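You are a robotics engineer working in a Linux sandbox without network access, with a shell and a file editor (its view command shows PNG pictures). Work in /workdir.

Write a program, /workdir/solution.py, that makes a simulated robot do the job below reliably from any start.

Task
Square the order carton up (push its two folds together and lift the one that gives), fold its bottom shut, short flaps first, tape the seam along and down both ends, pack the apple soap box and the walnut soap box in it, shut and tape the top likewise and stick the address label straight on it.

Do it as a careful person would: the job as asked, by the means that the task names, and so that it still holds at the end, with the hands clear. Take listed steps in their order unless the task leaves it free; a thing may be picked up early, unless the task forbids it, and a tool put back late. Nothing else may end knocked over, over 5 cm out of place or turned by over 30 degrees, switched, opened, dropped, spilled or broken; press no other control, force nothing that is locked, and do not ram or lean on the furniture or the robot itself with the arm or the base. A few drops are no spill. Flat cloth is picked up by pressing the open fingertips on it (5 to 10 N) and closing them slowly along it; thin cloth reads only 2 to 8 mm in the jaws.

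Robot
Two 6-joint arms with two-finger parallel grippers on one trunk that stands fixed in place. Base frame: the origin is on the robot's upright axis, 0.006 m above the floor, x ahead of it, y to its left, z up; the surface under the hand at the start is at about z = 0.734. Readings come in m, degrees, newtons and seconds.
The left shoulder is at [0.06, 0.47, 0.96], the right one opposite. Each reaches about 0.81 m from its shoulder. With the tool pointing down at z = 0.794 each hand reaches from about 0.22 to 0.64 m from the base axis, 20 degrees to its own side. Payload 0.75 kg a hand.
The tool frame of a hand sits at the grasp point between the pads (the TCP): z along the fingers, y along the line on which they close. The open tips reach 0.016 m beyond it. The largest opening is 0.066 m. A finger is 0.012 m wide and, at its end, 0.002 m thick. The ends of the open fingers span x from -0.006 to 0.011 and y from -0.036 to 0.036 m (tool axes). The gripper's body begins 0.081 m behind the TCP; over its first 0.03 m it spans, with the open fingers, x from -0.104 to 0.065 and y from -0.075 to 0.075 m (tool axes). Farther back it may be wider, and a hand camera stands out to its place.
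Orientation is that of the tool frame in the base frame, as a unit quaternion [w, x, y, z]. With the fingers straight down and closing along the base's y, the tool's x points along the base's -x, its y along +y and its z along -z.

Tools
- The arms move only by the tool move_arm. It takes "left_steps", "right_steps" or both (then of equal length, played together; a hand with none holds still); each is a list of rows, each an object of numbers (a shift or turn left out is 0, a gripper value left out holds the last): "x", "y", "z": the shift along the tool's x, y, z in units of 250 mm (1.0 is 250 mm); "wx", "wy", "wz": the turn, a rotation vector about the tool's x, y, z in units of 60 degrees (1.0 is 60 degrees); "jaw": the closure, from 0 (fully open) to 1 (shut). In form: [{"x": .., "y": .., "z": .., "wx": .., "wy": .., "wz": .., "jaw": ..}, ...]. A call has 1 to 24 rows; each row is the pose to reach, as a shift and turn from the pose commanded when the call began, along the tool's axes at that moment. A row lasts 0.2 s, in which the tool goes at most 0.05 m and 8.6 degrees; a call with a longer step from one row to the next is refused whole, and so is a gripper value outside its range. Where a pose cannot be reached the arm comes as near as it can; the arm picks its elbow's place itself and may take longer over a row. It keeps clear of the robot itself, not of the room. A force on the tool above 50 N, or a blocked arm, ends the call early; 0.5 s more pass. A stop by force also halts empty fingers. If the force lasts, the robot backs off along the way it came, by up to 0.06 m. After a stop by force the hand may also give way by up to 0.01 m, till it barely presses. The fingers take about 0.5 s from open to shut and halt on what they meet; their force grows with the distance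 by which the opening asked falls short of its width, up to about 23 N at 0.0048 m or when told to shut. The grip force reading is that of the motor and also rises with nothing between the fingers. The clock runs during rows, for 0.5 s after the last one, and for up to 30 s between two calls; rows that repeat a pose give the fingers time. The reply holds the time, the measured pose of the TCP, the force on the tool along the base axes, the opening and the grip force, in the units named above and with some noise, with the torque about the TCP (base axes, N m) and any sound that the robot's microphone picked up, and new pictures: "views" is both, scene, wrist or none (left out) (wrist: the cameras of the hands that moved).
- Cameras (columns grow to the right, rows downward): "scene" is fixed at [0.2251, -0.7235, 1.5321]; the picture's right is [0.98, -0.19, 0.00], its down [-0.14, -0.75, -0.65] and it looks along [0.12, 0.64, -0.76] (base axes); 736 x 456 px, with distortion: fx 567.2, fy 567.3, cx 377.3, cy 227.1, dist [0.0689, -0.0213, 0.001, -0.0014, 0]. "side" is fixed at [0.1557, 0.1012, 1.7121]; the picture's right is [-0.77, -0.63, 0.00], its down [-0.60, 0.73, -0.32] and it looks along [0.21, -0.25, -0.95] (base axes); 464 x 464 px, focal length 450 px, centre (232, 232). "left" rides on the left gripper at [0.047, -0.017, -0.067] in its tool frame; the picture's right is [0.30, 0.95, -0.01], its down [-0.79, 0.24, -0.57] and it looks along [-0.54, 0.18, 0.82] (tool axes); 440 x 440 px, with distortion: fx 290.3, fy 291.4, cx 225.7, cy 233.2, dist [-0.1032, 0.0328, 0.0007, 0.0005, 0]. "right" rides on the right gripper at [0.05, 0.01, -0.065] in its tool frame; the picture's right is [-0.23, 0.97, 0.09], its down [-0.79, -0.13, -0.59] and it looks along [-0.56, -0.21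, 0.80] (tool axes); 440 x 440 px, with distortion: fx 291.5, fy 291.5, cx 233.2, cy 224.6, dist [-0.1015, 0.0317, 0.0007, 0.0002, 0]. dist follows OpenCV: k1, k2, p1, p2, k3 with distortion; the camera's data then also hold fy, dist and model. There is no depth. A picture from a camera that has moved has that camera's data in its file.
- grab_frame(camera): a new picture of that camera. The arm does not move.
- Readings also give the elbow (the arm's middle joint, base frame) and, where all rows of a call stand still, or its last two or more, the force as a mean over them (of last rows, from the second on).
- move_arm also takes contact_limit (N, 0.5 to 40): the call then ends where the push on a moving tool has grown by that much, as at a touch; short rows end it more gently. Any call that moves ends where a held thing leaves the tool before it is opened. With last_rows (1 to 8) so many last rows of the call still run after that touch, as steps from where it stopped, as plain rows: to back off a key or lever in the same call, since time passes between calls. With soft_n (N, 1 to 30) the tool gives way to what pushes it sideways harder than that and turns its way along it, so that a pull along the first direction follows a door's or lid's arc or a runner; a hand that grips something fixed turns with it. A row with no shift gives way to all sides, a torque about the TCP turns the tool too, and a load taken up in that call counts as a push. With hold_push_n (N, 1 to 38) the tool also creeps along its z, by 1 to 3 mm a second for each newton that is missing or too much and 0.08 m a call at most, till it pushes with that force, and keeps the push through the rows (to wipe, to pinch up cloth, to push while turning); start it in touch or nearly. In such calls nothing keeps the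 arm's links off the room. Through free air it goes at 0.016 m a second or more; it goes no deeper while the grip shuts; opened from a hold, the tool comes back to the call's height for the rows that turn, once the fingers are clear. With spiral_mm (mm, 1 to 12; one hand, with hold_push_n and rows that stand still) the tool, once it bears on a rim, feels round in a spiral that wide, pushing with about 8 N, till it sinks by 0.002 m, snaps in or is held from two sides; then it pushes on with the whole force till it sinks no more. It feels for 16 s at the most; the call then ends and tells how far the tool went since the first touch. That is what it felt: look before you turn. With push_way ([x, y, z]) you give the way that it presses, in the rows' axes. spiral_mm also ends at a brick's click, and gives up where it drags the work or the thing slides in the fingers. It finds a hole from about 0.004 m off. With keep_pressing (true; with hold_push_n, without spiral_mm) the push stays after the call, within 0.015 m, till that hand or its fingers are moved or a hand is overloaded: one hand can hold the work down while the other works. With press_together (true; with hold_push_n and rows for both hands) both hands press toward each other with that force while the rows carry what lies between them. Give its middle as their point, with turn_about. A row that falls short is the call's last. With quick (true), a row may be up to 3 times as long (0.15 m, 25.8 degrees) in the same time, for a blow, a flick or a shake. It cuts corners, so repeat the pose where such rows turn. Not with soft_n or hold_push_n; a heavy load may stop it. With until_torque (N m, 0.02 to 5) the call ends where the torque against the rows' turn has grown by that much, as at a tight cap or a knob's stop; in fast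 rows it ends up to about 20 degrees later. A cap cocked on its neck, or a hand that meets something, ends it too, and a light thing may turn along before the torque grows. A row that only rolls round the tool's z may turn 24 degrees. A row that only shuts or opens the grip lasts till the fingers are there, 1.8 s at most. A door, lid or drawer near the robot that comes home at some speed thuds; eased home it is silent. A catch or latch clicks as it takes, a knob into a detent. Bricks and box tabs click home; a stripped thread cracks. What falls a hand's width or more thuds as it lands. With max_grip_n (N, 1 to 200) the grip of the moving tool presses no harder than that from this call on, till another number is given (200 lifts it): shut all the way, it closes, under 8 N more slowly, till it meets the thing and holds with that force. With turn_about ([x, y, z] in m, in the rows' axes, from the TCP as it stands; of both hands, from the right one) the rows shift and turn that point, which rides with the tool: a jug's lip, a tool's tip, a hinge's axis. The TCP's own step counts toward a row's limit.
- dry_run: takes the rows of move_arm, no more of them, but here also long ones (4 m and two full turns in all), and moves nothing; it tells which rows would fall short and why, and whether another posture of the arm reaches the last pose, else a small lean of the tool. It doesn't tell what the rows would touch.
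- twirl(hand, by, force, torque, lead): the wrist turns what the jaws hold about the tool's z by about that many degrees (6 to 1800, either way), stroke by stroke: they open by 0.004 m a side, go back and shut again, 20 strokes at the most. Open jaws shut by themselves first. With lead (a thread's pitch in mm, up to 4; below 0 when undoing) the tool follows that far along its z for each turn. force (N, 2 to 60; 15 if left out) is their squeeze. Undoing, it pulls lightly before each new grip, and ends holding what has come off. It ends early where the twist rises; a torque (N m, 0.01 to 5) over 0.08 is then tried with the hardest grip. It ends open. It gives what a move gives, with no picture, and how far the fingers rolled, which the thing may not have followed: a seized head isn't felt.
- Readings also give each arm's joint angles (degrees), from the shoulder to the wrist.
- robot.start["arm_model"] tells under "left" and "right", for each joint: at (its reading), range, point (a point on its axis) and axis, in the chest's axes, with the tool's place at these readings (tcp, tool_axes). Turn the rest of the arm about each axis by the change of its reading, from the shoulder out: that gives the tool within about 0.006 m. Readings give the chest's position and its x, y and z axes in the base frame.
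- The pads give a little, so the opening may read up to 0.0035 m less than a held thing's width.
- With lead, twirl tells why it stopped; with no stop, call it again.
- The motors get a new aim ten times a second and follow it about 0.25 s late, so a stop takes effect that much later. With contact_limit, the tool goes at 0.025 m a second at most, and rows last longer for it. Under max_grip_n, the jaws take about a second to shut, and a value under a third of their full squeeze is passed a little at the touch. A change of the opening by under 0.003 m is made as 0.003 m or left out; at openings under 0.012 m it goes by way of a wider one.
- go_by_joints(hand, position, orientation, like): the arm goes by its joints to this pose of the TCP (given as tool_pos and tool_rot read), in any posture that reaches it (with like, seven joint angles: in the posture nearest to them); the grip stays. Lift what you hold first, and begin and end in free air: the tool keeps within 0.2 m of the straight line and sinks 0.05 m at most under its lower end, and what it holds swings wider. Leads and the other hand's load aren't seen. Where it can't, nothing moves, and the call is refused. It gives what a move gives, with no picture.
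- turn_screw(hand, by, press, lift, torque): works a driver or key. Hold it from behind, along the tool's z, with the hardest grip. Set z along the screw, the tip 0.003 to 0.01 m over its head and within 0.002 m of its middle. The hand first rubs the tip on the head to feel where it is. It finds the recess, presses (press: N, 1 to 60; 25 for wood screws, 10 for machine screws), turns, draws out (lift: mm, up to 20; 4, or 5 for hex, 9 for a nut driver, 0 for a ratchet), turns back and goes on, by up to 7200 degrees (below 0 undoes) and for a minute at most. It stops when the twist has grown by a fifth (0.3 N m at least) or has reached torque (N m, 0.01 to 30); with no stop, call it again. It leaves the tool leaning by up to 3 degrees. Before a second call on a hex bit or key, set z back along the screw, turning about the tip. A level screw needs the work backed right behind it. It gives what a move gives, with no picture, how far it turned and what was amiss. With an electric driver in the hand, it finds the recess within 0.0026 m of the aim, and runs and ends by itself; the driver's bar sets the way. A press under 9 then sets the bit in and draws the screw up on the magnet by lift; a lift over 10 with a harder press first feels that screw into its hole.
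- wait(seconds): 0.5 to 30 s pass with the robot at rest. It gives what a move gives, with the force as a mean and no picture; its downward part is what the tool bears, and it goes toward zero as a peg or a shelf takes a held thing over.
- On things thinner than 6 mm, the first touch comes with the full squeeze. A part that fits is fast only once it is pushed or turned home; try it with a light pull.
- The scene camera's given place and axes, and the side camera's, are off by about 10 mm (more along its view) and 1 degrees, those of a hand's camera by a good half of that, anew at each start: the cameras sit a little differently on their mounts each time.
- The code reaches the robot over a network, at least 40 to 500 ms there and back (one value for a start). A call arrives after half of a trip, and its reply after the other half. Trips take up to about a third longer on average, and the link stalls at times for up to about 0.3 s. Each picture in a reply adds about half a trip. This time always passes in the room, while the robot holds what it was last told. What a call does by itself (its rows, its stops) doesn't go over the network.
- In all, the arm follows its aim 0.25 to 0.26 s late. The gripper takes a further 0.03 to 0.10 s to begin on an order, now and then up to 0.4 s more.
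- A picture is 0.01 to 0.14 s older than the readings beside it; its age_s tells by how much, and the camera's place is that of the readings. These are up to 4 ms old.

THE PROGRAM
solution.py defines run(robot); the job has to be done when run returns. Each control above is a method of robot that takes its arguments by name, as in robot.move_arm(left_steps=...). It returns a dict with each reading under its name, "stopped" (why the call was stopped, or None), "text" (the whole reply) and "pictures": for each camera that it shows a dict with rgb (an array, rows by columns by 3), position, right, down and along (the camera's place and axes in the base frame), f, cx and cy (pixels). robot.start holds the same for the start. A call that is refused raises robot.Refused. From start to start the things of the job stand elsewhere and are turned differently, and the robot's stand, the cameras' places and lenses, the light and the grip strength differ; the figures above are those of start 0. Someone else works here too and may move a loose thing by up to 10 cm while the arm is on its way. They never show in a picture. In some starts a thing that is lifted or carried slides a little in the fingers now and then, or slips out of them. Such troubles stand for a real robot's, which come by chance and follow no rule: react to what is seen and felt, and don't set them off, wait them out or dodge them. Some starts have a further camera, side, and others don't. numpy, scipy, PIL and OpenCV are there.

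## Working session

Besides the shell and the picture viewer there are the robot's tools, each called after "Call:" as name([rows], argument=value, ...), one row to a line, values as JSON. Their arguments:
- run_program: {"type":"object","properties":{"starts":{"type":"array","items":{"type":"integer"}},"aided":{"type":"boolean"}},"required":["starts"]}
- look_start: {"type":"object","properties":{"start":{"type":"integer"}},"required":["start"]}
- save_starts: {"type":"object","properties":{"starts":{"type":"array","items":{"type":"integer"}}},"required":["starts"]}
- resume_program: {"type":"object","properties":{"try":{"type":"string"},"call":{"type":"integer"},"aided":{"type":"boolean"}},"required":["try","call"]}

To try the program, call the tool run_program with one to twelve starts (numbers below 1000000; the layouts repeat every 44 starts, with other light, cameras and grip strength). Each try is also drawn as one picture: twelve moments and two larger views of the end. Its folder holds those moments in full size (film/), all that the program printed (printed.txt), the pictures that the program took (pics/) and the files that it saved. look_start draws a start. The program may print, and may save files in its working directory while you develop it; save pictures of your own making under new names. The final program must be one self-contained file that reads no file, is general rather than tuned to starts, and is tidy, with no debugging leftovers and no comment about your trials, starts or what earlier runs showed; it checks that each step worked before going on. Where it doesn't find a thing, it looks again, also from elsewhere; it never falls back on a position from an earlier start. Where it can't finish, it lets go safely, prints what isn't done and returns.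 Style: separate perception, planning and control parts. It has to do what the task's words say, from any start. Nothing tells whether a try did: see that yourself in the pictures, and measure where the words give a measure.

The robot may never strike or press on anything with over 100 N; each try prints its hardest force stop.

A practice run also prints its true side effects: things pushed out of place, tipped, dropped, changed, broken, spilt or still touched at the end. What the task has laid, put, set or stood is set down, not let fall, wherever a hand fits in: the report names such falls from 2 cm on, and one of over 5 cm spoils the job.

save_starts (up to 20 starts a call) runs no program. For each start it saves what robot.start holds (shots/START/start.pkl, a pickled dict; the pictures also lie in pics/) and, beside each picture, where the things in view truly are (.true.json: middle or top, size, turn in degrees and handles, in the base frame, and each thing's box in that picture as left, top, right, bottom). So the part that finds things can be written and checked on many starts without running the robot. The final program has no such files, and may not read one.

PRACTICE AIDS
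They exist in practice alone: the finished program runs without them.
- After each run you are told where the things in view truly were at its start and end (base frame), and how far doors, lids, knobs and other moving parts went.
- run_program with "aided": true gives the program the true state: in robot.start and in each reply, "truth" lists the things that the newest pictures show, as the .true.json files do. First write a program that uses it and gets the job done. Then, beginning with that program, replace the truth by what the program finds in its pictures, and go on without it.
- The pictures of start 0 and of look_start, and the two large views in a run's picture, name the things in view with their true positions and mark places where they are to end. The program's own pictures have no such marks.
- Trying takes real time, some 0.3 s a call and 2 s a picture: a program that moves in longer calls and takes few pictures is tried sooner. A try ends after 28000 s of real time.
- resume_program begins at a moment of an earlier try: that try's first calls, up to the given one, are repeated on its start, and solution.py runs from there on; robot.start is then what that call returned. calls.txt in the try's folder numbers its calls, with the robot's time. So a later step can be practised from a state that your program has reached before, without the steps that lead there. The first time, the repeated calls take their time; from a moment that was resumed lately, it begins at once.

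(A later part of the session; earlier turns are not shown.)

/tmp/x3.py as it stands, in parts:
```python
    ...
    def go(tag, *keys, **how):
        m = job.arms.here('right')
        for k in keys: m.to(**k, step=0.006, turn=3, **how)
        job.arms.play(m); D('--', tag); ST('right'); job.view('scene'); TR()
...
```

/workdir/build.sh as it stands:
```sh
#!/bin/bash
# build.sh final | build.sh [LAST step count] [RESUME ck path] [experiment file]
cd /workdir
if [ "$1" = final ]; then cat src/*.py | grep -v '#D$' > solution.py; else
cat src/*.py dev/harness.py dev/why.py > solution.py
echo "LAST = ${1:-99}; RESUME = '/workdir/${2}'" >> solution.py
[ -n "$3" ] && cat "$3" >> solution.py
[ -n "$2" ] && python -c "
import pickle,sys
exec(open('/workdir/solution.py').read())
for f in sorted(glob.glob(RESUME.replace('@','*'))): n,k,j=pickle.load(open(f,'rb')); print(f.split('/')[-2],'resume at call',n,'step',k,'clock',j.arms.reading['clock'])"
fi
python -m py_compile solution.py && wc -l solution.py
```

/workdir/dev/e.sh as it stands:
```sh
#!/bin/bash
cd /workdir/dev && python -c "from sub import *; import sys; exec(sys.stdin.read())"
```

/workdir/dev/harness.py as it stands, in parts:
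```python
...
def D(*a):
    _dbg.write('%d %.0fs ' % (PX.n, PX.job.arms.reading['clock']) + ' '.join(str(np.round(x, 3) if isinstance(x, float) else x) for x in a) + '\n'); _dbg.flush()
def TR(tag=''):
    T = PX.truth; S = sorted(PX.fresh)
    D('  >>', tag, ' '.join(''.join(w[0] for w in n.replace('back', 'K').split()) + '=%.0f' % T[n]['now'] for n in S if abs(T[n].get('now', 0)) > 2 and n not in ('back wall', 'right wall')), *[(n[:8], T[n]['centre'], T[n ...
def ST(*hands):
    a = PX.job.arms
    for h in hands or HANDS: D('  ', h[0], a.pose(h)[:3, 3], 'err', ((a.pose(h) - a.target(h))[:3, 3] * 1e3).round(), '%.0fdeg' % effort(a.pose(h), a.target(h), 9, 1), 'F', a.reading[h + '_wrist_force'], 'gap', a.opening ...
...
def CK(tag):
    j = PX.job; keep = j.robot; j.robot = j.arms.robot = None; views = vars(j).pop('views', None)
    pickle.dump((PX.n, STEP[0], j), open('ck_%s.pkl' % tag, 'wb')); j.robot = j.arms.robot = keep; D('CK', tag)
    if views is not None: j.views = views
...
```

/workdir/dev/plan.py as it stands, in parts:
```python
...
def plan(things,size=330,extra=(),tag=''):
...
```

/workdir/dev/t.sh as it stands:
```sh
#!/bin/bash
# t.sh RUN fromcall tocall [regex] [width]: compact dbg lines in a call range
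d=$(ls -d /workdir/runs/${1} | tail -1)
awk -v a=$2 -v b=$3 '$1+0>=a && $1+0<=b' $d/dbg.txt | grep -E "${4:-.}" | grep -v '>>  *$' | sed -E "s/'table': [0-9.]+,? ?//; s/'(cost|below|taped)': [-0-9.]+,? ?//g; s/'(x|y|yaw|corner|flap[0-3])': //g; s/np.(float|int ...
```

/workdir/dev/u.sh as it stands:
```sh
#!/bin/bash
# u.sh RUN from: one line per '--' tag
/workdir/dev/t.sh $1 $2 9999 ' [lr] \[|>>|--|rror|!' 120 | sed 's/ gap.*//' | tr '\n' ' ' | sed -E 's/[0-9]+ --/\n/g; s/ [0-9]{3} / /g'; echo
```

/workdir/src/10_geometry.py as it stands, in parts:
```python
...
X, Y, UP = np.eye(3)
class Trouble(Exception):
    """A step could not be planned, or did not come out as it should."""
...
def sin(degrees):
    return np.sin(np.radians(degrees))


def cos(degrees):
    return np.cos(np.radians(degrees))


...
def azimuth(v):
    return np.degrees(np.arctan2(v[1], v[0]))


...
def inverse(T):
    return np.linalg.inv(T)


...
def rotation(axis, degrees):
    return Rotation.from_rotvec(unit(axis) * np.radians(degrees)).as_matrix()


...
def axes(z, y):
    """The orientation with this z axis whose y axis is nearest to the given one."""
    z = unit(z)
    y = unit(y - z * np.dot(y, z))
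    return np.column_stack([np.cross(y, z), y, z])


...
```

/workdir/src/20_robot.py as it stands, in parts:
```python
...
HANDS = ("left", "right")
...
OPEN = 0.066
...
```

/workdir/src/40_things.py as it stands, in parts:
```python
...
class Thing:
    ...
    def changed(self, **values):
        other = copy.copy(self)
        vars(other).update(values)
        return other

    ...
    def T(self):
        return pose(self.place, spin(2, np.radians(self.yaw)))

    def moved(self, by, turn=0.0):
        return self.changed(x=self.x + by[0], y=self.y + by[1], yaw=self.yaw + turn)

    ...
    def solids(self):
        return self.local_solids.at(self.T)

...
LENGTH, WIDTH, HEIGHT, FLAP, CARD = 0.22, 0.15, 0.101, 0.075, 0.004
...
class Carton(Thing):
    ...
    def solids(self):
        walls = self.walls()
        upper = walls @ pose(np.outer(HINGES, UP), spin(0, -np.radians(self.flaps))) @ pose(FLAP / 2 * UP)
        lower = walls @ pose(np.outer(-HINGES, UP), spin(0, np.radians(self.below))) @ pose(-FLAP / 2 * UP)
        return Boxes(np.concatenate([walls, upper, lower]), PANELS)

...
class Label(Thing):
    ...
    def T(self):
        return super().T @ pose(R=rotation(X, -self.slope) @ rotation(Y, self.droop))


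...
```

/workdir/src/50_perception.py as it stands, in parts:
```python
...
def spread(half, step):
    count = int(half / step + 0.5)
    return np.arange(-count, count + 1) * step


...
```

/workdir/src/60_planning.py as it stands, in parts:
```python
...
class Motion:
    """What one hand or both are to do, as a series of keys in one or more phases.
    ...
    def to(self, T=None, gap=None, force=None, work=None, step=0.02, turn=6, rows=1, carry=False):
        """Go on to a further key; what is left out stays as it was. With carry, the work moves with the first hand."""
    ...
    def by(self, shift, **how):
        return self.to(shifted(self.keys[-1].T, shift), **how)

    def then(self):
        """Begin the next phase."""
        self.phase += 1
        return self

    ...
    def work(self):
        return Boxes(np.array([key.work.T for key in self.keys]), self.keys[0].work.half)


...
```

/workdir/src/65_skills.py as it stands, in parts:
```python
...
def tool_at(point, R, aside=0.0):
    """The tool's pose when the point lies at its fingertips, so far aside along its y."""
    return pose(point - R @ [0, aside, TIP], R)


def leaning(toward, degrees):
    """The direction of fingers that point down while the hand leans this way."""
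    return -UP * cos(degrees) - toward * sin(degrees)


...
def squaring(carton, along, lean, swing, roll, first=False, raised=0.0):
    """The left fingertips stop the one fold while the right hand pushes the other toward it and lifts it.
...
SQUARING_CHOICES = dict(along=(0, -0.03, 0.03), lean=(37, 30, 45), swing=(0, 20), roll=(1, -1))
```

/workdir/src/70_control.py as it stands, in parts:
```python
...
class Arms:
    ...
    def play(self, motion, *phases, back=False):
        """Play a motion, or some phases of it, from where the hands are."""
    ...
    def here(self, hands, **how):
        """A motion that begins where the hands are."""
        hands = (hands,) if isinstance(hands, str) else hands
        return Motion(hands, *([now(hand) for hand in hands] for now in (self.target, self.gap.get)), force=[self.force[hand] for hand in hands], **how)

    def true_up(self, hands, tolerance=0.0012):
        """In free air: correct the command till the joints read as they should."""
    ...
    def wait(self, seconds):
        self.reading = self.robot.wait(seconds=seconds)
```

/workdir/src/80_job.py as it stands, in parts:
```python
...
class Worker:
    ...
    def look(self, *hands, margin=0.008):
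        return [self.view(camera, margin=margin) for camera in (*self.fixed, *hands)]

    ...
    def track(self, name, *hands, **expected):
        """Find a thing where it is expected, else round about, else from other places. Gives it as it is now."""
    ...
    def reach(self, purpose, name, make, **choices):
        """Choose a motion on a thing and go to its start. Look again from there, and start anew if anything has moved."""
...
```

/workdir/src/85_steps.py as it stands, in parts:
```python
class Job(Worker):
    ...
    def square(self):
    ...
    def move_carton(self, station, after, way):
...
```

View /workdir/pics/m.png

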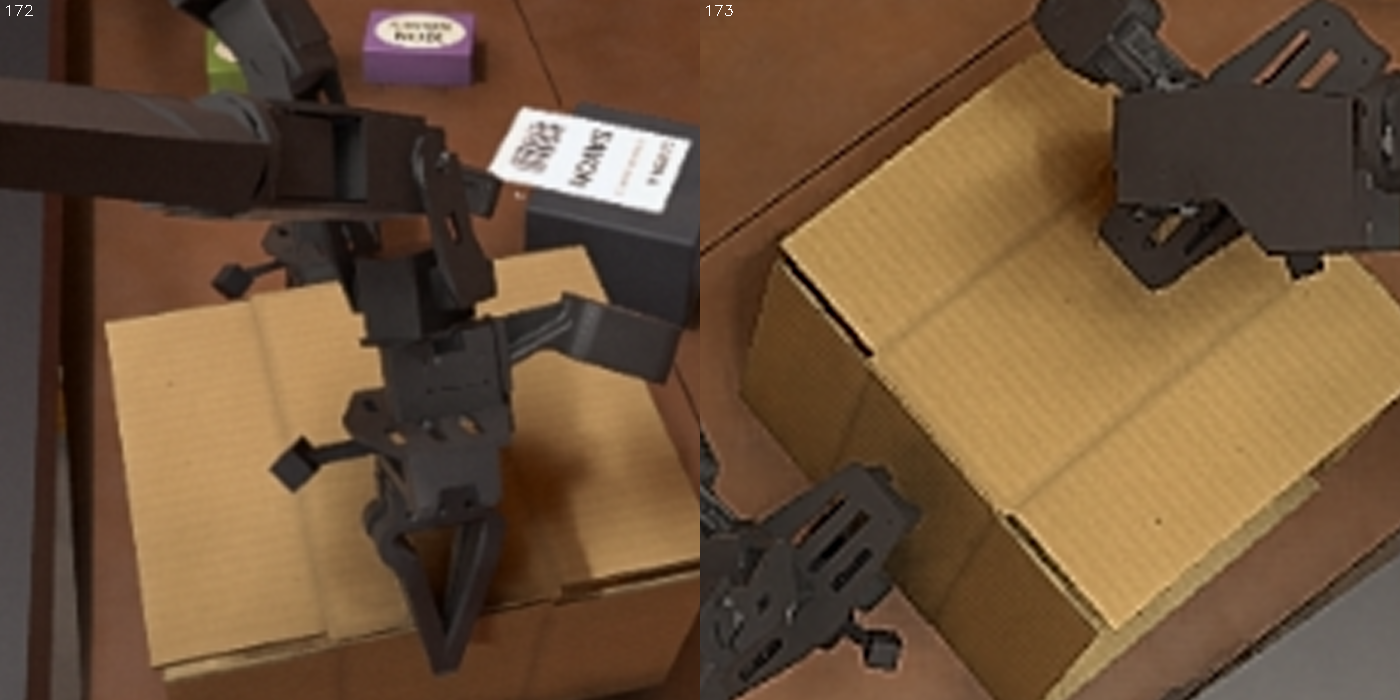

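```bash
cd /workdir && ls runs/070_start21 | grep -v '^d[0-9]' | tr '\n' ' '; sed -n '/^def squaring(/,/^SQUARING_CH/p' runs/070_start21/solution.py | sed -n '9,60p'
```

```text
calls.txt ck_1.pkl ck_10.pkl ck_11.pkl ck_11r1.pkl ck_12.pkl ck_13.pkl ck_14.pkl ck_15.pkl ck_16.pkl ck_16r1.pkl ck_16r2.pkl ck_2.pkl ck_3.pkl ck_4.pkl ck_5.pkl ck_6.pkl ck_7.pkl ck_8.pkl ck_9.pkl ck_long11.pkl ck_long5.pkl ck_sq0.pkl ck_sq1.pkl dbg.txt film film.png log.pkl pics printed.txt solution.py     u, v = carton.T[:3, :2].T
    out, short, foot = rotation(UP, swing) @ -u, until <= 60, carton.place + along * v

    def fold(corner):
        return foot + (LENGTH / 2 + WIDTH * cos(corner)) * u + (CARD + WIDTH * sin(corner)) * UP

    def facing(corner):
        return cos(corner) * UP - sin(corner) * u

    def stop(corner, away=0 * UP):
        on = 0.001 * UP - 0.003 * u if short else CARD * (UP + facing(corner)) + 0.013 * facing(corner - 90)
        return tool_at(foot - LENGTH / 2 * u + on + away, axes(leaning(out, max(lean, corner - 52)), roll * out))

    def pushing(corner, clear=0.0, above=0.0, hard=1.0):
        offset = (0.0011 + raised) * UP if short else (CARD * sin(corner) - 0.012 * min(cos(corner), 0.36)) * u - (0.012 + CARD * cos(corner)) * UP
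        pad = tool_at(fold(corner) + offset + clear * u + above * UP, axes(leaning(u, 20), -u), -OPEN / 2)
        push, lift = (np.interp(corner, SQUARING_PUSH[0], row) for row in SQUARING_PUSH[1:])
        hold = push * u - UP * np.interp(corner, (30, 60), (4, 1)) if short else -facing(corner) * np.interp(corner, (30, 60, 90), (9, 5, 3.5))
        forces = np.array([hold, lift * UP - push * u]) * hard * (not clear)
        return dict(T=[stop(corner, above * UP - short * clear / 2 * u), pad], force=forces, work=carton.changed(corner=corner).solids())

    def pressing(corner, left, tilt=2, force=7):
        tip = tool_at(fold(corner) + 0.005 * UP - 0.059 * u, axes(leaning(u, tilt), -u), OPEN / 2)
        forces = [0 * UP, -force * (UP + u * np.interp(corner, (90, 135), (0.4, -0.4)))]
        return dict(T=[left, tip], force=forces, work=carton.changed(corner=corner).solids())

    motion = Motion(HANDS, gap=(0, OPEN), **pushing(carton.corner, 0.012, 0.05), cost=10 * abs(along) + 0.02 * abs(lean - 30) + 0.015 * swing)
    motion.to(**pushing(carton.corner, 0.012), step=0.01).to(force=[-3 * UP, 0 * UP], rows=2).then()
    motion.to(**pushing(carton.corner), rows=10 if short else 5).to(rows=2)
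    for corner in (5, 10, 20, 30, 40):
        motion.to(**pushing(max(corner, carton.corner)), step=0.005)
    motion.then()
    for corner in np.linspace(max(50, carton.corner), until, 2 if short else 5):
        motion.to(**pushing(corner), step=0.008)
    if short:
        return motion.then().to(**pushing(40, hard=0), step=0.008).to(**pushing(22, hard=0), step=0.008).to(**pushing(22, 0.012, 0.06))
    away = stop(0, 0.143 * UP - 0.066 * u)
    motion.to(**pressing(until, stop(until), 14), rows=4).to(**pressing(until, stop(until)), rows=3)
    motion.to(**pressing(until, stop(until, 0.004 * UP - 0.018 * u)), rows=3).to(**pressing(until, away), step=0.03)
    for corner in (100, 110, 120, 130, 137):
        motion.to(**pressing(corner, away), step=0.009)
    motion.then()
    for corner, force in ((120, 5), (105, 4), (92, 3), (80, 1)):
        motion.to(**pressing(corner, away, force=force), step=0.012)
    return motion.by([0 * UP, 0.06 * UP], force=0)


SQUARING_CHOICES = dict(along=(0, -0.03, 0.03), lean=(30, 24, 45), swing=(0, 25), roll=(1, -1), until=[88])
```

```bash
cd /workdir && dev/e.sh <<'EOF'
cut(65, 'def squaring(', 'SQUARING_CHOICES =', '''def squaring(carton, along, lean, swing, roll, first=False, raised=0.0):
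    """The left fingertips stop the one fold while a pad of the right hand pushes the other toward it and lifts it.

    In a first, short stroke the pad pushes on the cut edge of the upper wall, where the flat carton gives. In the second
    it reaches under the fold and sets the walls upright. Then the other finger bears on top, so that the table holds the
    carton and the left hand can make way, and draws the walls far over: they spring back to about square.
    Phases: down beside the folds; push and lift a little; on to the end; ease off; off.
    """
    u, v = carton.T[:3, :2].T
    out, upright, widest = rotation(UP, swing) @ -u, 87, max(lean, 43 + 0.2 * swing)

    def key(corner, hard=1.0, clear=0.0, above=0.0, away=0 * UP, on_top=None):
        wider = np.interp(corner, (45, 80), (0, 0 if first else widest - lean))  # the left hand leans out, and moves in to gain room for it
        now = carton.moved((0.0035 * wider - 0.005) * u).changed(corner=corner)
        stop = now.place + along * v - (LENGTH / 2 + 0.003) * u + (0.001 + above) * UP + away
        fold = now.place + along * v + (LENGTH / 2 + WIDTH * cos(corner) + clear) * u + (CARD + WIDTH * sin(corner) + above) * UP
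        if first:
            gap, right = OPEN, tool_at(fold + (0.0011 + raised) * UP, axes(leaning(u, 20), -u), -OPEN / 2)
            push, lift = np.interp(corner, (10, 20, 30, 60), (16, 8, 5, 3)), np.interp(corner, (20, 30, 60), (2, 1, -0.5))
        elif not on_top:
            pad = fold + (CARD * sin(corner) - 0.009 * min(cos(corner), 0.53)) * u - (0.009 + CARD * cos(corner)) * UP
            gap, right = 0.054, tool_at(pad, axes(leaning(u, 28), -u), -0.027)
            push, lift = np.interp(corner - carton.corner, (0, 20), (2, 2.5)), np.interp(corner, (24, upright), (0.5, -1))
        else:
            gap, right = on_top[1], tool_at(fold + 0.005 * UP - 0.049 * u, axes(leaning(u, on_top[0]), -u), on_top[1] / 2)
            push, lift = (np.interp(corner, (upright, 110, 135), newtons) for newtons in ((2.5, 0, -0.5), (-10, -7, -6)))
        down = np.interp(corner, (10, 30, 50), (8, 4, 4 * first)) * (not above)
        return dict(T=[tool_at(stop, axes(leaning(out, lean + wider), roll * out)), right], gap=(0, gap), work=now.solids(),
                    force=[(0.6 * hard * push * u - down * UP) * (not away.any()), hard * (lift * UP - push * u)])

    motion = Motion(HANDS, **key(carton.corner, 0, 0.015, 0.05), cost=10 * abs(along) + 0.03 * abs(lean - 37) + 0.015 * swing)
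    motion.to(**key(carton.corner, 0, 0.015, away=0.004 * UP), step=0.01).then().to(**key(carton.corner, 0, 0.015), rows=3)
    motion.to(**key(carton.corner, 0.25), rows=6).to(**key(carton.corner), rows=7 if first else 1)
    for corner in (5, 10, 20, 30, 40):
        motion.to(**key(max(corner, carton.corner)), step=0.005)
    motion.then()
    for corner in np.linspace(max(50, carton.corner), 60 if first else upright, 4):
        motion.to(**key(corner), step=0.008, turn=3)
    if first:
        motion.then().to(**key(40, 0), step=0.008).to(**key(22, 0), step=0.008).then()
        return motion.to(force=0, rows=2).by([-0.02 * u, 0.02 * u], step=0.007).by(0.05 * UP)
    motion.to(**key(upright, on_top=(15, 0.054)), rows=5).to(**key(upright, on_top=(15, OPEN)), rows=3)
    for away, step in ((0.012 * (UP - u), 0.004), (0.16 * UP - 0.09 * u, 0.03)):
        motion.to(**key(upright, away=away, on_top=(0, OPEN)), step=step)
    for corner in np.linspace(upright, 138, 6):
        motion.to(**key(corner, away=away, on_top=(0, OPEN)), step=0.009)
    motion.then()
    for hard in np.linspace(0.8, 0, 5):
        motion.to(**key(80 + 55 * hard, 0.15 + 0.85 * hard, away=away, on_top=(0, OPEN)), step=0.012)
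    return motion.then().by([0 * UP, 0.06 * UP], force=0)


''')
EOF
cat > /tmp/x1.py <<'EOF'
def experiment(job):
    motion = job.reach("square the carton up", "carton", squaring, **SQUARING_CHOICES)
    job.arms.play(motion, 0); job.arms.true_up(HANDS, 0.0008); job.arms.play(motion, 1); D('-- 1'); ST(); job.look(); TR()
    keys = [k for k in motion.keys if k.phase in (2, 3, 4)]; D('keys', len(keys))
    cuts = [0, 2, 4, 5, 6, 7, 12, 16, 19, len(keys)]
    for a, b in zip(cuts, cuts[1:]):
        m = copy.copy(motion); m.keys = keys[a:b]; job.arms.play(m); D('--', b); ST(); job.look(); TR()
EOF
./build.sh 2 runs/071_start@/ck_sq0.pkl /tmp/x1.py
```

```text
071_start19 resume at call 145 step 2 clock 245.2
071_start27 resume at call 137 step 2 clock 222.3
071_start6 resume at call 159 step 2 clock 267.6
071_start9 resume at call 145 step 2 clock 313.7
2651 solution.py
```

Call:
resume_program(try="071_start9", call=145, aided=true)

```text
start 9: the program ran to its end; ended at 382 s after 44 calls; force stops 0; side effects: none; picture: runs/079_start9/film.png
truly, at the start (base frame, m): order carton middle [0.3, -0.119, 0.746], turned -89.0 degrees; apple soap box middle [0.318, 0.194, 0.759], turned -1.0 degrees; order carton inside top [0.255, -0.119, 0.822], turned -89.0 degrees; walnut soap box middle [0.387, 0.096, 0.759], turned -13.0 degrees; address label middle [0.518, 0.086, 0.819], turned -118.0 degrees; order carton left wall middle [0.299, -0.083, 0.752], turned to 2.0 degrees (shut 90.0, open 0.0); order carton back wall middle [0.302, -0.268, 0.755], turned to 178.0 degrees (shut 90.0, open 0.0); order carton left top flap middle [0.384, -0.082, 0.752], turned to 0.0 degrees (shut 90.0, open 0.0); order carton front top flap middle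 [0.388, -0.117, 0.746], turned to 0.0 degrees (shut 90.0, open 0.0); label feeder middle [0.541, 0.073, 0.781], turned -118.0 degrees; order carton back top flap middle [0.391, -0.267, 0.755], turned to 0.0 degrees (shut 90.0, open 0.0); order carton left bottom flap middle [0.214, -0.085, 0.752], turned to 0.0 degrees (shut 90.0, open 0.0); order carton front bottom flap middle [0.211, -0.12, 0.746], turned to 0.0 degrees (shut 90.0, open 0.0); order carton back bottom flap middle [0.213, -0.27, 0.755], turned to 0.0 degrees (shut 90.0, open 0.0); order carton right wall middle [0.303, -0.304, 0.748], turned to 2.0 degrees (shut 90.0, open 0.0); order carton right top flap middle [0.388, -0.302, 0.748], turned to -0.0 degrees (shut 90.0, open 0.0)
truly, at the end (base frame, m): order carton middle [0.347, -0.107, 0.746], turned -86.0 degrees; apple soap box middle [0.32, 0.311, 0.759], turned -1.0 degrees; order carton inside top [0.302, -0.11, 0.822], turned -86.0 degrees; walnut soap box middle [0.439, 0.313, 0.759], turned -13.0 degrees; address label middle [0.518, 0.086, 0.819], turned -118.0 degrees; order carton left wall middle [0.343, -0.056, 0.794], turned to 36.8 degrees (shut 90.0, open 0.0); order carton back wall middle [0.355, -0.226, 0.839], turned to 143.2 degrees (shut 90.0, open 0.0); order carton left bottom flap middle [0.259, -0.061, 0.794], turned to 0.0 degrees (shut 90.0, open 0.0); order carton left top flap middle [0.428, -0.05, 0.794], turned to 0.0 degrees (shut 90.0, open 0.0); order carton back top flap middle [0.443, -0.22, 0.839], turned to 0.0 degrees (shut 90.0, open 0.0); order carton back bottom flap middle [0.266, -0.232, 0.839], turned to 0.0 degrees (shut 90.0, open 0.0); order carton right wall middle [0.358, -0.278, 0.791],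 turned to 36.8 degrees (shut 90.0, open 0.0); order carton right top flap middle [0.443, -0.272, 0.791], turned to -0.0 degrees (shut 90.0, open 0.0); order carton right bottom flap middle [0.274, -0.283, 0.791], turned to 0.0 degrees (shut 90.0, open 0.0); order carton front bottom flap middle [0.258, -0.113, 0.746], turned to 0.2 degrees (shut 90.0, open 0.0); order carton front top flap middle [0.435, -0.101, 0.746], turned to 0.0 degrees (shut 90.0, open 0.0)
truly, parts that move: order carton left wall turns from 90 (shut) to 0 (open) degrees: 2 at the start, 2 to 84.9 on the way, 36.8 at the end; order carton back wall turns from 90 (shut) to 0 (open) degrees: 178 at the start, 95.1 to 178 on the way, 143.2 at the end; order carton left top flap turns from 90 (shut) to 0 (open) degrees: 0 at the start, 0 to 0 on the way, 0 at the end; order carton front top flap turns from 90 (shut) to 0 (open) degrees: 0 at the start, 0 to 0 on the way, 0 at the end; order carton back top flap turns from 90 (shut) to 0 (open) degrees: 0 at the start, 0 to 0 on the way, 0 at the end; order carton left bottom flap turns from 90 (shut) to 0 (open) degrees: 0 at the start, 0 to 0 on the way, 0 at the end; order carton front bottom flap turns from 90 (shut) to 0 (open) degrees: 0 at the start, 0 to 0.2 on the way, 0.2 at the end; order carton back bottom flap turns from 90 (shut) to 0 (open) degrees: 0 at the start, 0 to 0 on the way, 0 at the end
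clock 380 calls 189 cpu 3
```

```bash
cd /workdir && dev/t.sh 079_start9 140 160 'square'; dev/u.sh 079_start9 150
```

```text
145 square the carton up along: 0 lean: 37 swing: 0 roll: 1 1.677

 1 l [.34 -.043 .756] err [1  1] 0deg F [-2.7 5.4 3.7] r [.368 -.367 .857] err [ 2 1] 0deg F [.5 -1.6 -5.1] >> lw=39 [.352 -.163 .747] -85.0 1) 
 2 l [.341 -.053 .755] err [1  ] 0deg F [-2.8 6.7 2.1] r [.366 -.336 .896] err [ 1 2] 0deg F [.7 -2.2 -4.8] >> lw=52 [.354 -.173 .758] -85.0 6) 
 4 l [.342 -.058 .754] err [1 5 -] 1deg F [-8.8 17.4 10.4] r [.365 -.293 .916] err [3 -4 3] 1deg F [-.8 -6.8 -.1] >> lw=75 [.356 -.179 .758] -85.0 6) 
 5 l [.343 -.059 .754] err [2 4 ] 1deg F [-6.5 16.3 7.8] r [.36 -.283 .908] err [-1 1 -1] 1deg F [-3.4 -5.0 12.4] >> lw=85 [.354 -.18 .746] -86.0 0) 
 6 l [.343 -.059 .754] err [2 4 ] 1deg F [-7.1 16.7 8.1] r [.36 -.289 .907] err [-1 1 -] 1deg F [5.7 .4 13.3] >> lw=84 [.354 -.18 .746] -86.0 0) 
 7 l [.34 -.051 .766] err [  ] 0deg F [4.5 -6.8 -5.9] r [.36 -.283 .915] err [-1 4 -] 1deg F [-3.6 -5.0 9.9] >> lw=85 [.354 -.18 .746] -86.0 0) 
 12 l [.332 .027 .913] err [-1 1 -1] 0deg F [4.6 -5.6 -3.6] r [.36 -.284 .915] err [-1 3 -1] 1deg F [-3.5 -4.2 10.4] >> lw=85 [.354 -.18 .746] -86.0 0) 
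 16 l [.332 .027 .913] err [-1 1 -1] 1deg F [4.4 -5.3 -3.4] r [.351 -.214 .893] err [-3 -4 -6] 2deg F [-4.5 -4.1 .0] >> lw=37 [.347 -.107 .746] -86.0 0) 
 19 l [.332 .027 .913] err [-1 1 -1] 1deg F [4.3 -6.2 -3.4] r [.351 -.199 .885] err [-2 -3 -6] 1deg F [4.7 3.5 -1.9] >> lw=37 [.347 -.107 .746] -86.0 0) 
 25 l [.332 .027 .913] err [-1 1 -1] 1deg F [3.3 -5.5 -2.9] r [.363 -.305 .974] err [1 - ] 0deg F [.6 .6 -3.3] >> lw=37 [.347 -.107 .746] -86.0 0) 
```

```bash
cd /workdir && dev/e.sh <<'EOF'
cut(65, 'def squaring(', 'SQUARING_CHOICES =', '''def squaring(carton, along, lean, swing, roll, raised=0.0):
    """The left fingertips stop the one fold while a pad of the right hand pushes the other toward it and lifts it.

    The pad pushes on the cut edge of the upper wall, where the flat carton gives. When the walls stand upright, the other
    finger bears on top, so that the table holds the carton and the left hand can make way, and draws them far over:
    they spring back to about square. Phases: down beside the folds; push and lift a little; on to the end; ease off and go.
    """
    u, v = carton.T[:3, :2].T
    out, upright, widest = rotation(UP, swing) @ -u, 91, max(lean, 44 + 0.2 * swing)

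    def key(corner, hard=1.0, clear=0.0, above=0.0, away=0 * UP, on_top=None):
        wider = np.interp(corner, (45, 85), (0, widest - lean))  # the left hand leans out, and moves in to gain room for it
        now = carton.moved((0.003 * wider - 0.005) * u).changed(corner=corner)
        stop = now.place + along * v - (LENGTH / 2 + 0.003) * u + (0.001 + above) * UP + away
        fold = now.place + along * v + (LENGTH / 2 + WIDTH * cos(corner) + clear) * u + (CARD + WIDTH * sin(corner) + above) * UP
        if on_top:
            tilt, gap = on_top
            right = tool_at(fold + CARD * UP - 0.052 * u, axes(leaning(u, tilt), -u), gap / 2)
            push, lift = (np.interp(corner, (upright, 100, 110, 135), newtons) for newtons in ((2, 0.5, 0, -0.5), (-15, -13, -8, -6)))
        else:
            gap = np.interp(corner, (40, 80), (OPEN, 0.054))
            right = tool_at(fold + (0.0011 + raised) * UP, axes(leaning(u, 20), -u), -gap / 2)
            push = np.interp(corner + 2 * carton.corner, (14, 24, 34, 64), (16, 8, 5, 3))
            lift = np.interp(corner, (20, 30, 60), (2, 1, -0.5))
        down = np.interp(corner, (10, 30, 50), (8, 4, 0)) * (not above)
        return dict(T=[tool_at(stop, axes(leaning(out, lean + wider), roll * out)), right], gap=(0, gap), work=now.solids(),
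                    force=[(0.6 * hard * push * u - down * UP) * (not away.any()), hard * (lift * UP - push * u)])

    motion = Motion(HANDS, **key(carton.corner, 0, 0.015, 0.05), cost=10 * abs(along) + 0.03 * abs(lean - 39) + 0.015 * swing)
    motion.to(**key(carton.corner, 0, 0.015, away=0.004 * UP), step=0.01).then().to(**key(carton.corner, 0, 0.015), rows=3)
    motion.to(**key(carton.corner, 0.25), rows=6).to(**key(carton.corner), rows=7)
    for corner in (5, 10, 20, 30, 40):
        motion.to(**key(max(corner, carton.corner)), step=0.005)
    motion.then()
    for corner in np.linspace(max(50, carton.corner), upright, 4):
        motion.to(**key(corner), step=0.008, turn=3)
    motion.to(**key(upright, 0.6, on_top=(4, 0.054)), rows=5).to(**key(upright, on_top=(4, OPEN)), rows=3)
    for away, step in ((0.012 * (UP - u), 0.004), (0.16 * UP - 0.09 * u, 0.03)):
        motion.to(**key(upright, away=away, on_top=(0, OPEN)), step=step)
    for corner in np.linspace(upright, 138, 6):
        motion.to(**key(corner, away=away, on_top=(0, OPEN)), step=0.007)
    motion.then()
    for part in np.linspace(0.8, 0, 5):
        motion.to(**key(80 + 55 * part, 0.1 + 0.7 * part, away=away, on_top=(0, OPEN)), step=0.012)
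    return motion.by([0 * UP, 0.06 * UP], force=0)


''')
cut(85, '    def square(self):', '    def move_carton(', '''    def square(self):
        raised = 0.0
        for _ in range(6):
            carton = self.things["carton"]
            if carton.corner > 66:
                return
            flat = carton.corner < 10
            motion = self.reach("square the carton up", "carton", squaring, raised=[raised if flat else -0.005], **SQUARING_CHOICES)
            self.arms.play(motion, 0)
            self.arms.true_up(HANDS, 0.0008)
            self.arms.play(motion, 1)
            wider = self.arms.spread()
            D("-- wider", wider); ST(); self.look(); TR()  #D
            if flat and abs(wider) > 0.013:  # the pad has lifted the whole carton, or has slid over it
                raised += 0.002 * np.sign(wider)
                self.arms.play(motion, 1, back=True)
                self.arms.play(self.arms.here(HANDS).to(force=0, rows=3).by(np.outer([-0.02, 0.02], carton.T[:3, 0]), step=0.007).by(0.05 * UP))
                self.track("carton", *HANDS)
                continue
            self.arms.play(motion, 2)
            self.arms.wait(6)
            D("-- over"); ST(); self.look(); TR()  #D
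            self.arms.play(motion, 3)
            self.things["carton"] = self.things["carton"].moved(motion.keys[-1].work.T[0, :3, 3] - motion.keys[0].work.T[0, :3, 3])
            self.track("carton", *HANDS, corner=80)
            TR(); CK("sq%d" % _)  #D
        raise Trouble("the carton doesn't stay open")

''')
EOF
sed -n 1,90p src/68_places.py; sed -n '/^def follow/,/^def /p' src/50_perception.py;  sed -n '/^def convincing/,/^def /p' src/50_perception.py
```

```text
# ======================================================================================
# Planning: where things are to be
# ======================================================================================

LOOSE = ("gun", *Soap.tints)
WORK_AREA = Boxes.spanning((0.2, 0.54, -0.27, 0.15, 0, 0.19), (0.2, 0.48, -0.38, 0.23, 0, 0.04))


def room_from(thing, zones):
    return min(thing.solids().clearance(zone, 0.07).min() for zone in zones)


def squaring_plan(planner, carton):
    """The motions that slide the flat carton to a good place, if need be, and square it up, given that the loose things
    are out of the way. Where one slide doesn't do, it is just a slide or a pull to a better place."""
    loose = ("carton", *LOOSE)
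    needs = Boxes.spanning((-0.2, -0.11, -0.08, 0.03, 0, 0.1), (0.26, 0.35, -0.04, 0.04, 0, 0.15), (-0.13, 0.26, -0.13, 0.13, 0, 0.15))
    goals = [carton.moved(by, np.clip(-85 - carton.yaw, -20, 20)) for by in product(spread(0.15, 0.025), repeat=2) if np.hypot(*by) > 0.02]
    T, furniture = np.array([goal.T for goal in goals]), planner.furniture(loose)
    costs = sum(weight * (0.02 - needs[k:k + 1].at(T).clearance(furniture, 0.02)) for k, weight in enumerate((15, 40, 60)))
    costs += 25 * np.maximum(np.linalg.norm((T @ [-LENGTH / 2, 0, 0, 1])[:, :2] - Arm("left").shoulder[:2], axis=1) - 0.6, 0)
    costs += [3 * apart(goal, carton) + 200 * max(0.07 - planner.on_table(goal.walls()[:, :3, 3]), 0) for goal in goals]
    plans, slides = [], []
    for goal in [carton] + [goals[k] for k in np.argsort(costs)[:30]]:
        motions = [] if goal is carton else [planner.best(alternatives(sliding, carton, goal=[goal], **SLIDING_CHOICES), loose)]
        if all(motions):
            slides += motions
            motions += [planner.best(alternatives(squaring, goal.moved(off * Y), **SQUARING_CHOICES), loose) for off in (-0.004, 0.012)]
        if all(motions):
            plans.append((motions[-2].cost + motions[-1].cost + 1.6 * len(motions), motions))
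            if len(plans) == 3 or motions[-2].cost + motions[-1].cost < 6.4:
                break
    if plans:
        return min(plans, key=lambda plan: plan[0])[1]
    return slides[:1] or [planner.choose("get at the carton", planner.options("carton", carton, way=[270], far=[0.05], **NUDGING), loose)]


def well_placed(planner, name, thing, zones, margin):
    """Is a loose thing clear of the zones and the work area, and can it be taken from there when it is needed?"""
    area = WORK_AREA.at(pose([thing.table * UP]))
    taking = planner.options(name, thing, **(dict(TAKING_GUN, lean=[42]) if name == "gun" else TAKING_SOAP))
    return room_from(thing, (area, *zones)) > margin and bool(planner.keeping_clear(area[:1]).best(taking, (name, "carton", *HANDS), margin))


def free_places(planner, name):
    """Places on the table for a loose thing, the nearest first."""
    thing, furniture = planner.things[name], planner.furniture([name])
    if name == "gun":
        places = [thing.moved(by, turn) for *by, turn in product(spread(0.12, 0.02), np.arange(-0.16, 0.03, 0.02), spread(30, 15))]
    else:
        places = [thing.changed(x=x, y=y, yaw=thing.yaw + turn)
                  for x, y, turn in product(np.arange(0.28, 0.58, 0.04), np.arange(0.07, 0.4, 0.04), spread(90, 45))]
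    for place in sorted(places, key=partial(apart, thing)):
        if room_from(place, [furniture]) > 0.025 and planner.on_table(apply(place.T, place.hold)) > 0.055:
            yield place.changed(cost=2 * apart(thing, place))


def close_to(thing):
    places = [thing.moved(by, turn) for *by, turn in product(spread(0.015, 0.015), spread(0.015, 0.015), spread(10, 10))]
    return [place.changed(cost=30 * apart(thing, place)) for place in places]


def moving_plan(planner, name, goals):
    """A motion that brings a loose thing to one of the goals, if there is one. The tape gun stays on the table."""
    thing, goals, skill = planner.things[name], list(goals), MOVING_GUN if name == "gun" else MOVING_SOAP
    for hand in skill["hand"]:
        grasps = planner.feasible(planner.options(name, thing, **dict(skill, hand=[hand], goal=[thing])), (name, *HANDS))
        for grasp in sorted(grasps, key=lambda grasp: grasp.cost)[:6]:
            choices = dict(only(grasp.choice), goal=goals, height=skill["height"] + [0.045, 0.09] * (name != "gun"))
            motion = planner.best(alternatives(moving, thing, **choices), (name, *HANDS))
            if motion:
                return motion
    return None


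def tidying_plans(planner, zones):
    """Gives names of loose things that are not well placed, with motions, or None, that would help: first those that
    bring them to a good place, then those that bring or push them to where the left hand has room to take them."""
    def in_the_open(soap):
        grasps = planner.options(name, soap, goal=[soap], **MOVING_SOAP_PLAINLY)
        return planner.on_table(soap.place) > 0.05 and planner.best(grasps, (name, *HANDS), 0.012)

    astray = [name for name, thing in planner.things.items() if name in LOOSE and not well_placed(planner, name, thing, zones, 0.01)]
    soaps = {name: planner.things[name] for name in astray if name != "gun"}
    for name in sorted(astray, key=lambda name: -planner.things[name].y):
        good = (place for place in free_places(planner, name) if well_placed(planner, name, place, zones, 0.024))
        yield name, moving_plan(planner, name, islice(good, 0, 48, 3))
    for name, soap in soaps.items():
def follow(thing, views, wide):
    """Find a thing again close to where it is expected (0), in a wide area round that (1), or lying any way in a wider one (2)."""
    half, step, turns = ((0.02, 0.005, (6, 3)), (0.14, 0.009, (42, 6)), (0.3, 0.009, (90 if isinstance(thing, Carton) else 176, 8)))[wide]
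    if isinstance(thing, Soap) and wide:
        turns = 84, 12
    if not isinstance(thing, Carton) or thing.corner < 5 and wide < 2:
        return locate(turned(thing, *turns), views, (half, half), step, 3)
    corners = [thing.corner] if thing.taped or thing.below else np.arange(2, 125, 11.0) if wide else np.maximum(thing.corner + spread(12, 6), 2)
    variants = [variant.changed(corner=corner) for variant in turned(thing, *turns) for corner in corners]
    return locate(variants, views, (half, half), step, 3, corner=5, **{f"flap{k}": 4 for k in range(4) if not thing.taped})


def with_flaps_found(carton, flaps, views):
def convincing(thing, views, tinted=0.3):
    share, count = agreement(thing, views)
    return share > 0.47 and count > 35 and resemblance(thing, views) >= tinted


def table_edge(things, views):
```

```bash
cd /workdir && dev/e.sh <<'EOF'
sub(85, '''            self.things["carton"] = self.things["carton"].moved(motion.keys[-1].work.T[0, :3, 3] - motion.keys[0].work.T[0, :3, 3])
            self.track("carton", *HANDS, corner=80)
''', '''            self.track_after("carton", motion, corner=80)
''')
sub(85, '''                self.track("carton", *HANDS)
                continue''', '''                self.track("carton", *HANDS, corner=10)
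                continue''')
sub(85, '''        T = motion.keys[-1].work.T[0] @ inverse(motion.keys[0].work.T[0]) @ self.things[name].T
        self.track(name, *plan.hands, x=T[0, 3], y=T[1, 3], yaw=azimuth(T[:3, 0]))
''', '''        self.track_after(name, motion)
''')
sub(80, '''    def notice_changes(self):''', '''    def track_after(self, name, motion, **expected):
        """Find a thing where a motion should have left it."""
        T = motion.keys[-1].work.T[0] @ inverse(motion.keys[0].work.T[0]) @ self.things[name].T
        return self.track(name, *motion.hands, x=T[0, 3], y=T[1, 3], yaw=azimuth(T[:3, 0]), **expected)

    def notice_changes(self):''')
EOF
./build.sh 4 && cd dev && time G='FAIL' python mock.py 0 4 2>&1 | tail -45 | cut -c1-150
```

```text
2641 solution.py
 0 243s cpu46 
 1 118s cpu9 
 2 112s cpu9 
 3 123s cpu11 
 4 145s cpu11 
 5 165s cpu10 
 6 137s cpu9 
 7 138s cpu13 
 8 73s cpu76 TROUBLE 3 no place to work on the carton
 9 137s cpu13 
10 159s cpu12 
11 147s cpu11 
12 132s cpu9 
13 135s cpu9 
14 159s cpu10 
15 143s cpu8 
16 134s cpu9 
17 130s cpu9 
18 161s cpu13 
19 146s cpu9 
20 161s cpu11 
21 131s cpu9 
22 117s cpu8 
23 136s cpu9 
24 133s cpu9 
25 130s cpu9 
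26 165s cpu11 
27 139s cpu8 
28 115s cpu8 
29 126s cpu12 TROUBLE 2 no way to square the carton up
30 43s cpu5 TROUBLE 1 no way to move the carton
31 149s cpu9 
32 152s cpu10 
33 123s cpu9 
34 103s cpu89 TROUBLE 3 no place to work on the carton
35 145s cpu11 
36 84s cpu79 TROUBLE 3 no place to work on the carton
37 136s cpu9 
38 110s cpu8 
39 131s cpu9 
real	5m20.362s
user	10m32.667s
sys	0m0.453s
```

```bash
cd /workdir && grep -n '=====\|TROUBLE' runs/071_start27/dbg.txt | cut -c1-170; dev/t.sh 071_start27 215 330 'fold the|spread|flaps|TROU|>>|see carton|!' 190 | head -50
```

```text
1:0 0s ===== 0 find the things
10:55 110s ===== 1 make room
26:109 190s ===== 2 square the carton up
56:168 265s ===== 3 stand it bottom up
65:187 304s ===== 4 fold the bottom's short flaps
79:214 344s ===== 5 shut and tape the bottom
102:278 486s TROUBLE Trouble('the carton is not to be seen') ['shut', 'fold', 'track']
109:301 545s TROUBLE Trouble('the carton is not to be seen') ['recover', 'track']
171:456 802s ===== 6 put the tape gun back
174:472 835s ===== 7 turn the carton over
190:514 918s ===== 8 pack the apple soap box
199:547 967s ===== 9 pack the walnut soap box
208:574 1004s ===== 10 fold the top's short flaps
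226:613 1062s ===== 11 shut and tape the top
281:740 1287s TROUBLE Trouble("the tape gun's roller doesn't get on") ['shut', 'tape', 'roll']
284:743 1288s TROUBLE Trouble('stopped in row 1 (right hand): the arm was blocked; the commanded pose is now the measured one') ['recover', 'let_go', 'withdraw', 'play', 
220 see carton .366 -.048 112.2 89.8 .0 90.1 -.5 94.3 agr [(.58 306) (.63 209) (.43 74) (.35 59)] res .60 err [4 6 -] .2
225 spread .001
226 spread .001
227 spread .003
228 spread .002
233 see carton .414 -.071 140.8 88.5 .6 90.7 -.2 93.0 agr [(.68 229) (.67 236) (.56 112) (.35 64)] res .88 err [7 3 -] .8
233 fold the flaps styles: left: (-1 15 30) right: (1 40 0) 1.639
239 see carton .413 -.072 140.7 87.6 .0 90.0 -.6 94.2 agr [(.67 318) (.76 198) (.58 124) (.34 59)] res .82 err [4 4 -] .7
250 >> Kbf=13 fbf=2 lbf=92 lw=87 rbf=93 [.357 -.133 .865] -40.0 90)
250 spread .012
254 >> Kbf=18 fbf=3 ftf=3 lbf=92 lw=87 rbf=93 [.356 -.135 .865] -40.0 90)
255 ! stopped in row 4 (left hand): the held thing left the tool; the commanded pose is now the measured one 
260 see carton .417 -.087 138.0 93.0 53.3 90.9 -.7 91.7 agr [(.1 318) (.24 202) (.05 127) (.01 76)] res .72 err [7 -14 -63] -3.0
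260 see carton .314 .027 128.6 99.3 54.5 93.4 -1.9 96.1 agr [(.11 312) (.08 208) (.0 0) (.0 44)] res .87 err [-99 102 -63] -12.4
266 see carton .401 -.017 134.1 86.5 50.4 89.7 .4 93.0 agr [(.33 180) (.46 352) (.41 183)] res .81 err [5 5 -] 2.1
270 see carton .386 -.029 123.4 98.6 55.2 90.0 1.9 92.4 agr [(.33 137) (.36 342) (.32 158)] res .85 err [-10 -8 -] -8.6
274 see carton .411 -.009 140.3 80.0 53.0 91.3 -.5 92.6 agr [(.32 182) (.44 353) (.37 159)] res .83 err [15 13 -] 8.3
278 TROUBLE Trouble(the carton is not to be seen) [shut fold track]
280 >> Kbf=5 lbf=92 lw=87 rbf=92 [.338 -.072 .865] -48.0 90)
285 see carton .437 -.058 133.1 89.7 51.3 92.1 .4 94.6 agr [(.26 355) (.15 262)] res .81 err [42 -38 -] 1.1
285 see carton .401 -.015 134.1 86.3 50.9 89.1 -.5 92.9 agr [(.38 350) (.4 237)] res .83 err [5 7 -] 2.1
289 see carton .399 -.018 134.0 84.8 51.7 89.9 1.7 93.1 agr [(.39 152) (.38 350) (.45 190)] res .83 err [1 5 -] 2.0
293 see carton .41 -.009 140.2 79.9 52.5 91.5 .2 92.8 agr [(.29 181) (.44 347) (.37 184)] res .84 err [14 13 -] 8.2
297 see carton .411 -.008 140.8 79.5 54.0 91.6 -.1 92.4 agr [(.26 162) (.42 355) (.32 179)] res .83 err [15 14 -] 8.8
301 TROUBLE Trouble(the carton is not to be seen) [recover track]
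303 >> Kbf=5 lbf=92 lw=87 rbf=92 [.338 -.072 .865] -48.0 90)
308 see carton .436 -.057 133.1 89.7 51.1 91.9 .4 94.3 agr [(.26 355) (.13 261)] res .81 err [42 -37 -] 1.1
308 see carton .409 -.009 140.0 80.5 52.1 91.2 .2 93.1 agr [(.39 347) (.36 247)] res .86 err [13 13 -] 8.0
312 see carton .4 -.017 133.8 86.7 51.9 89.8 .3 92.9 agr [(.46 187) (.42 352) (.46 235)] res .88 err [3 5 -] 1.8
316 see carton .399 -.018 132.5 87.9 50.6 89.3 1.1 93.0 agr [(.5 179) (.48 347) (.5 221)] res .85 err [2 4 -] .5
```

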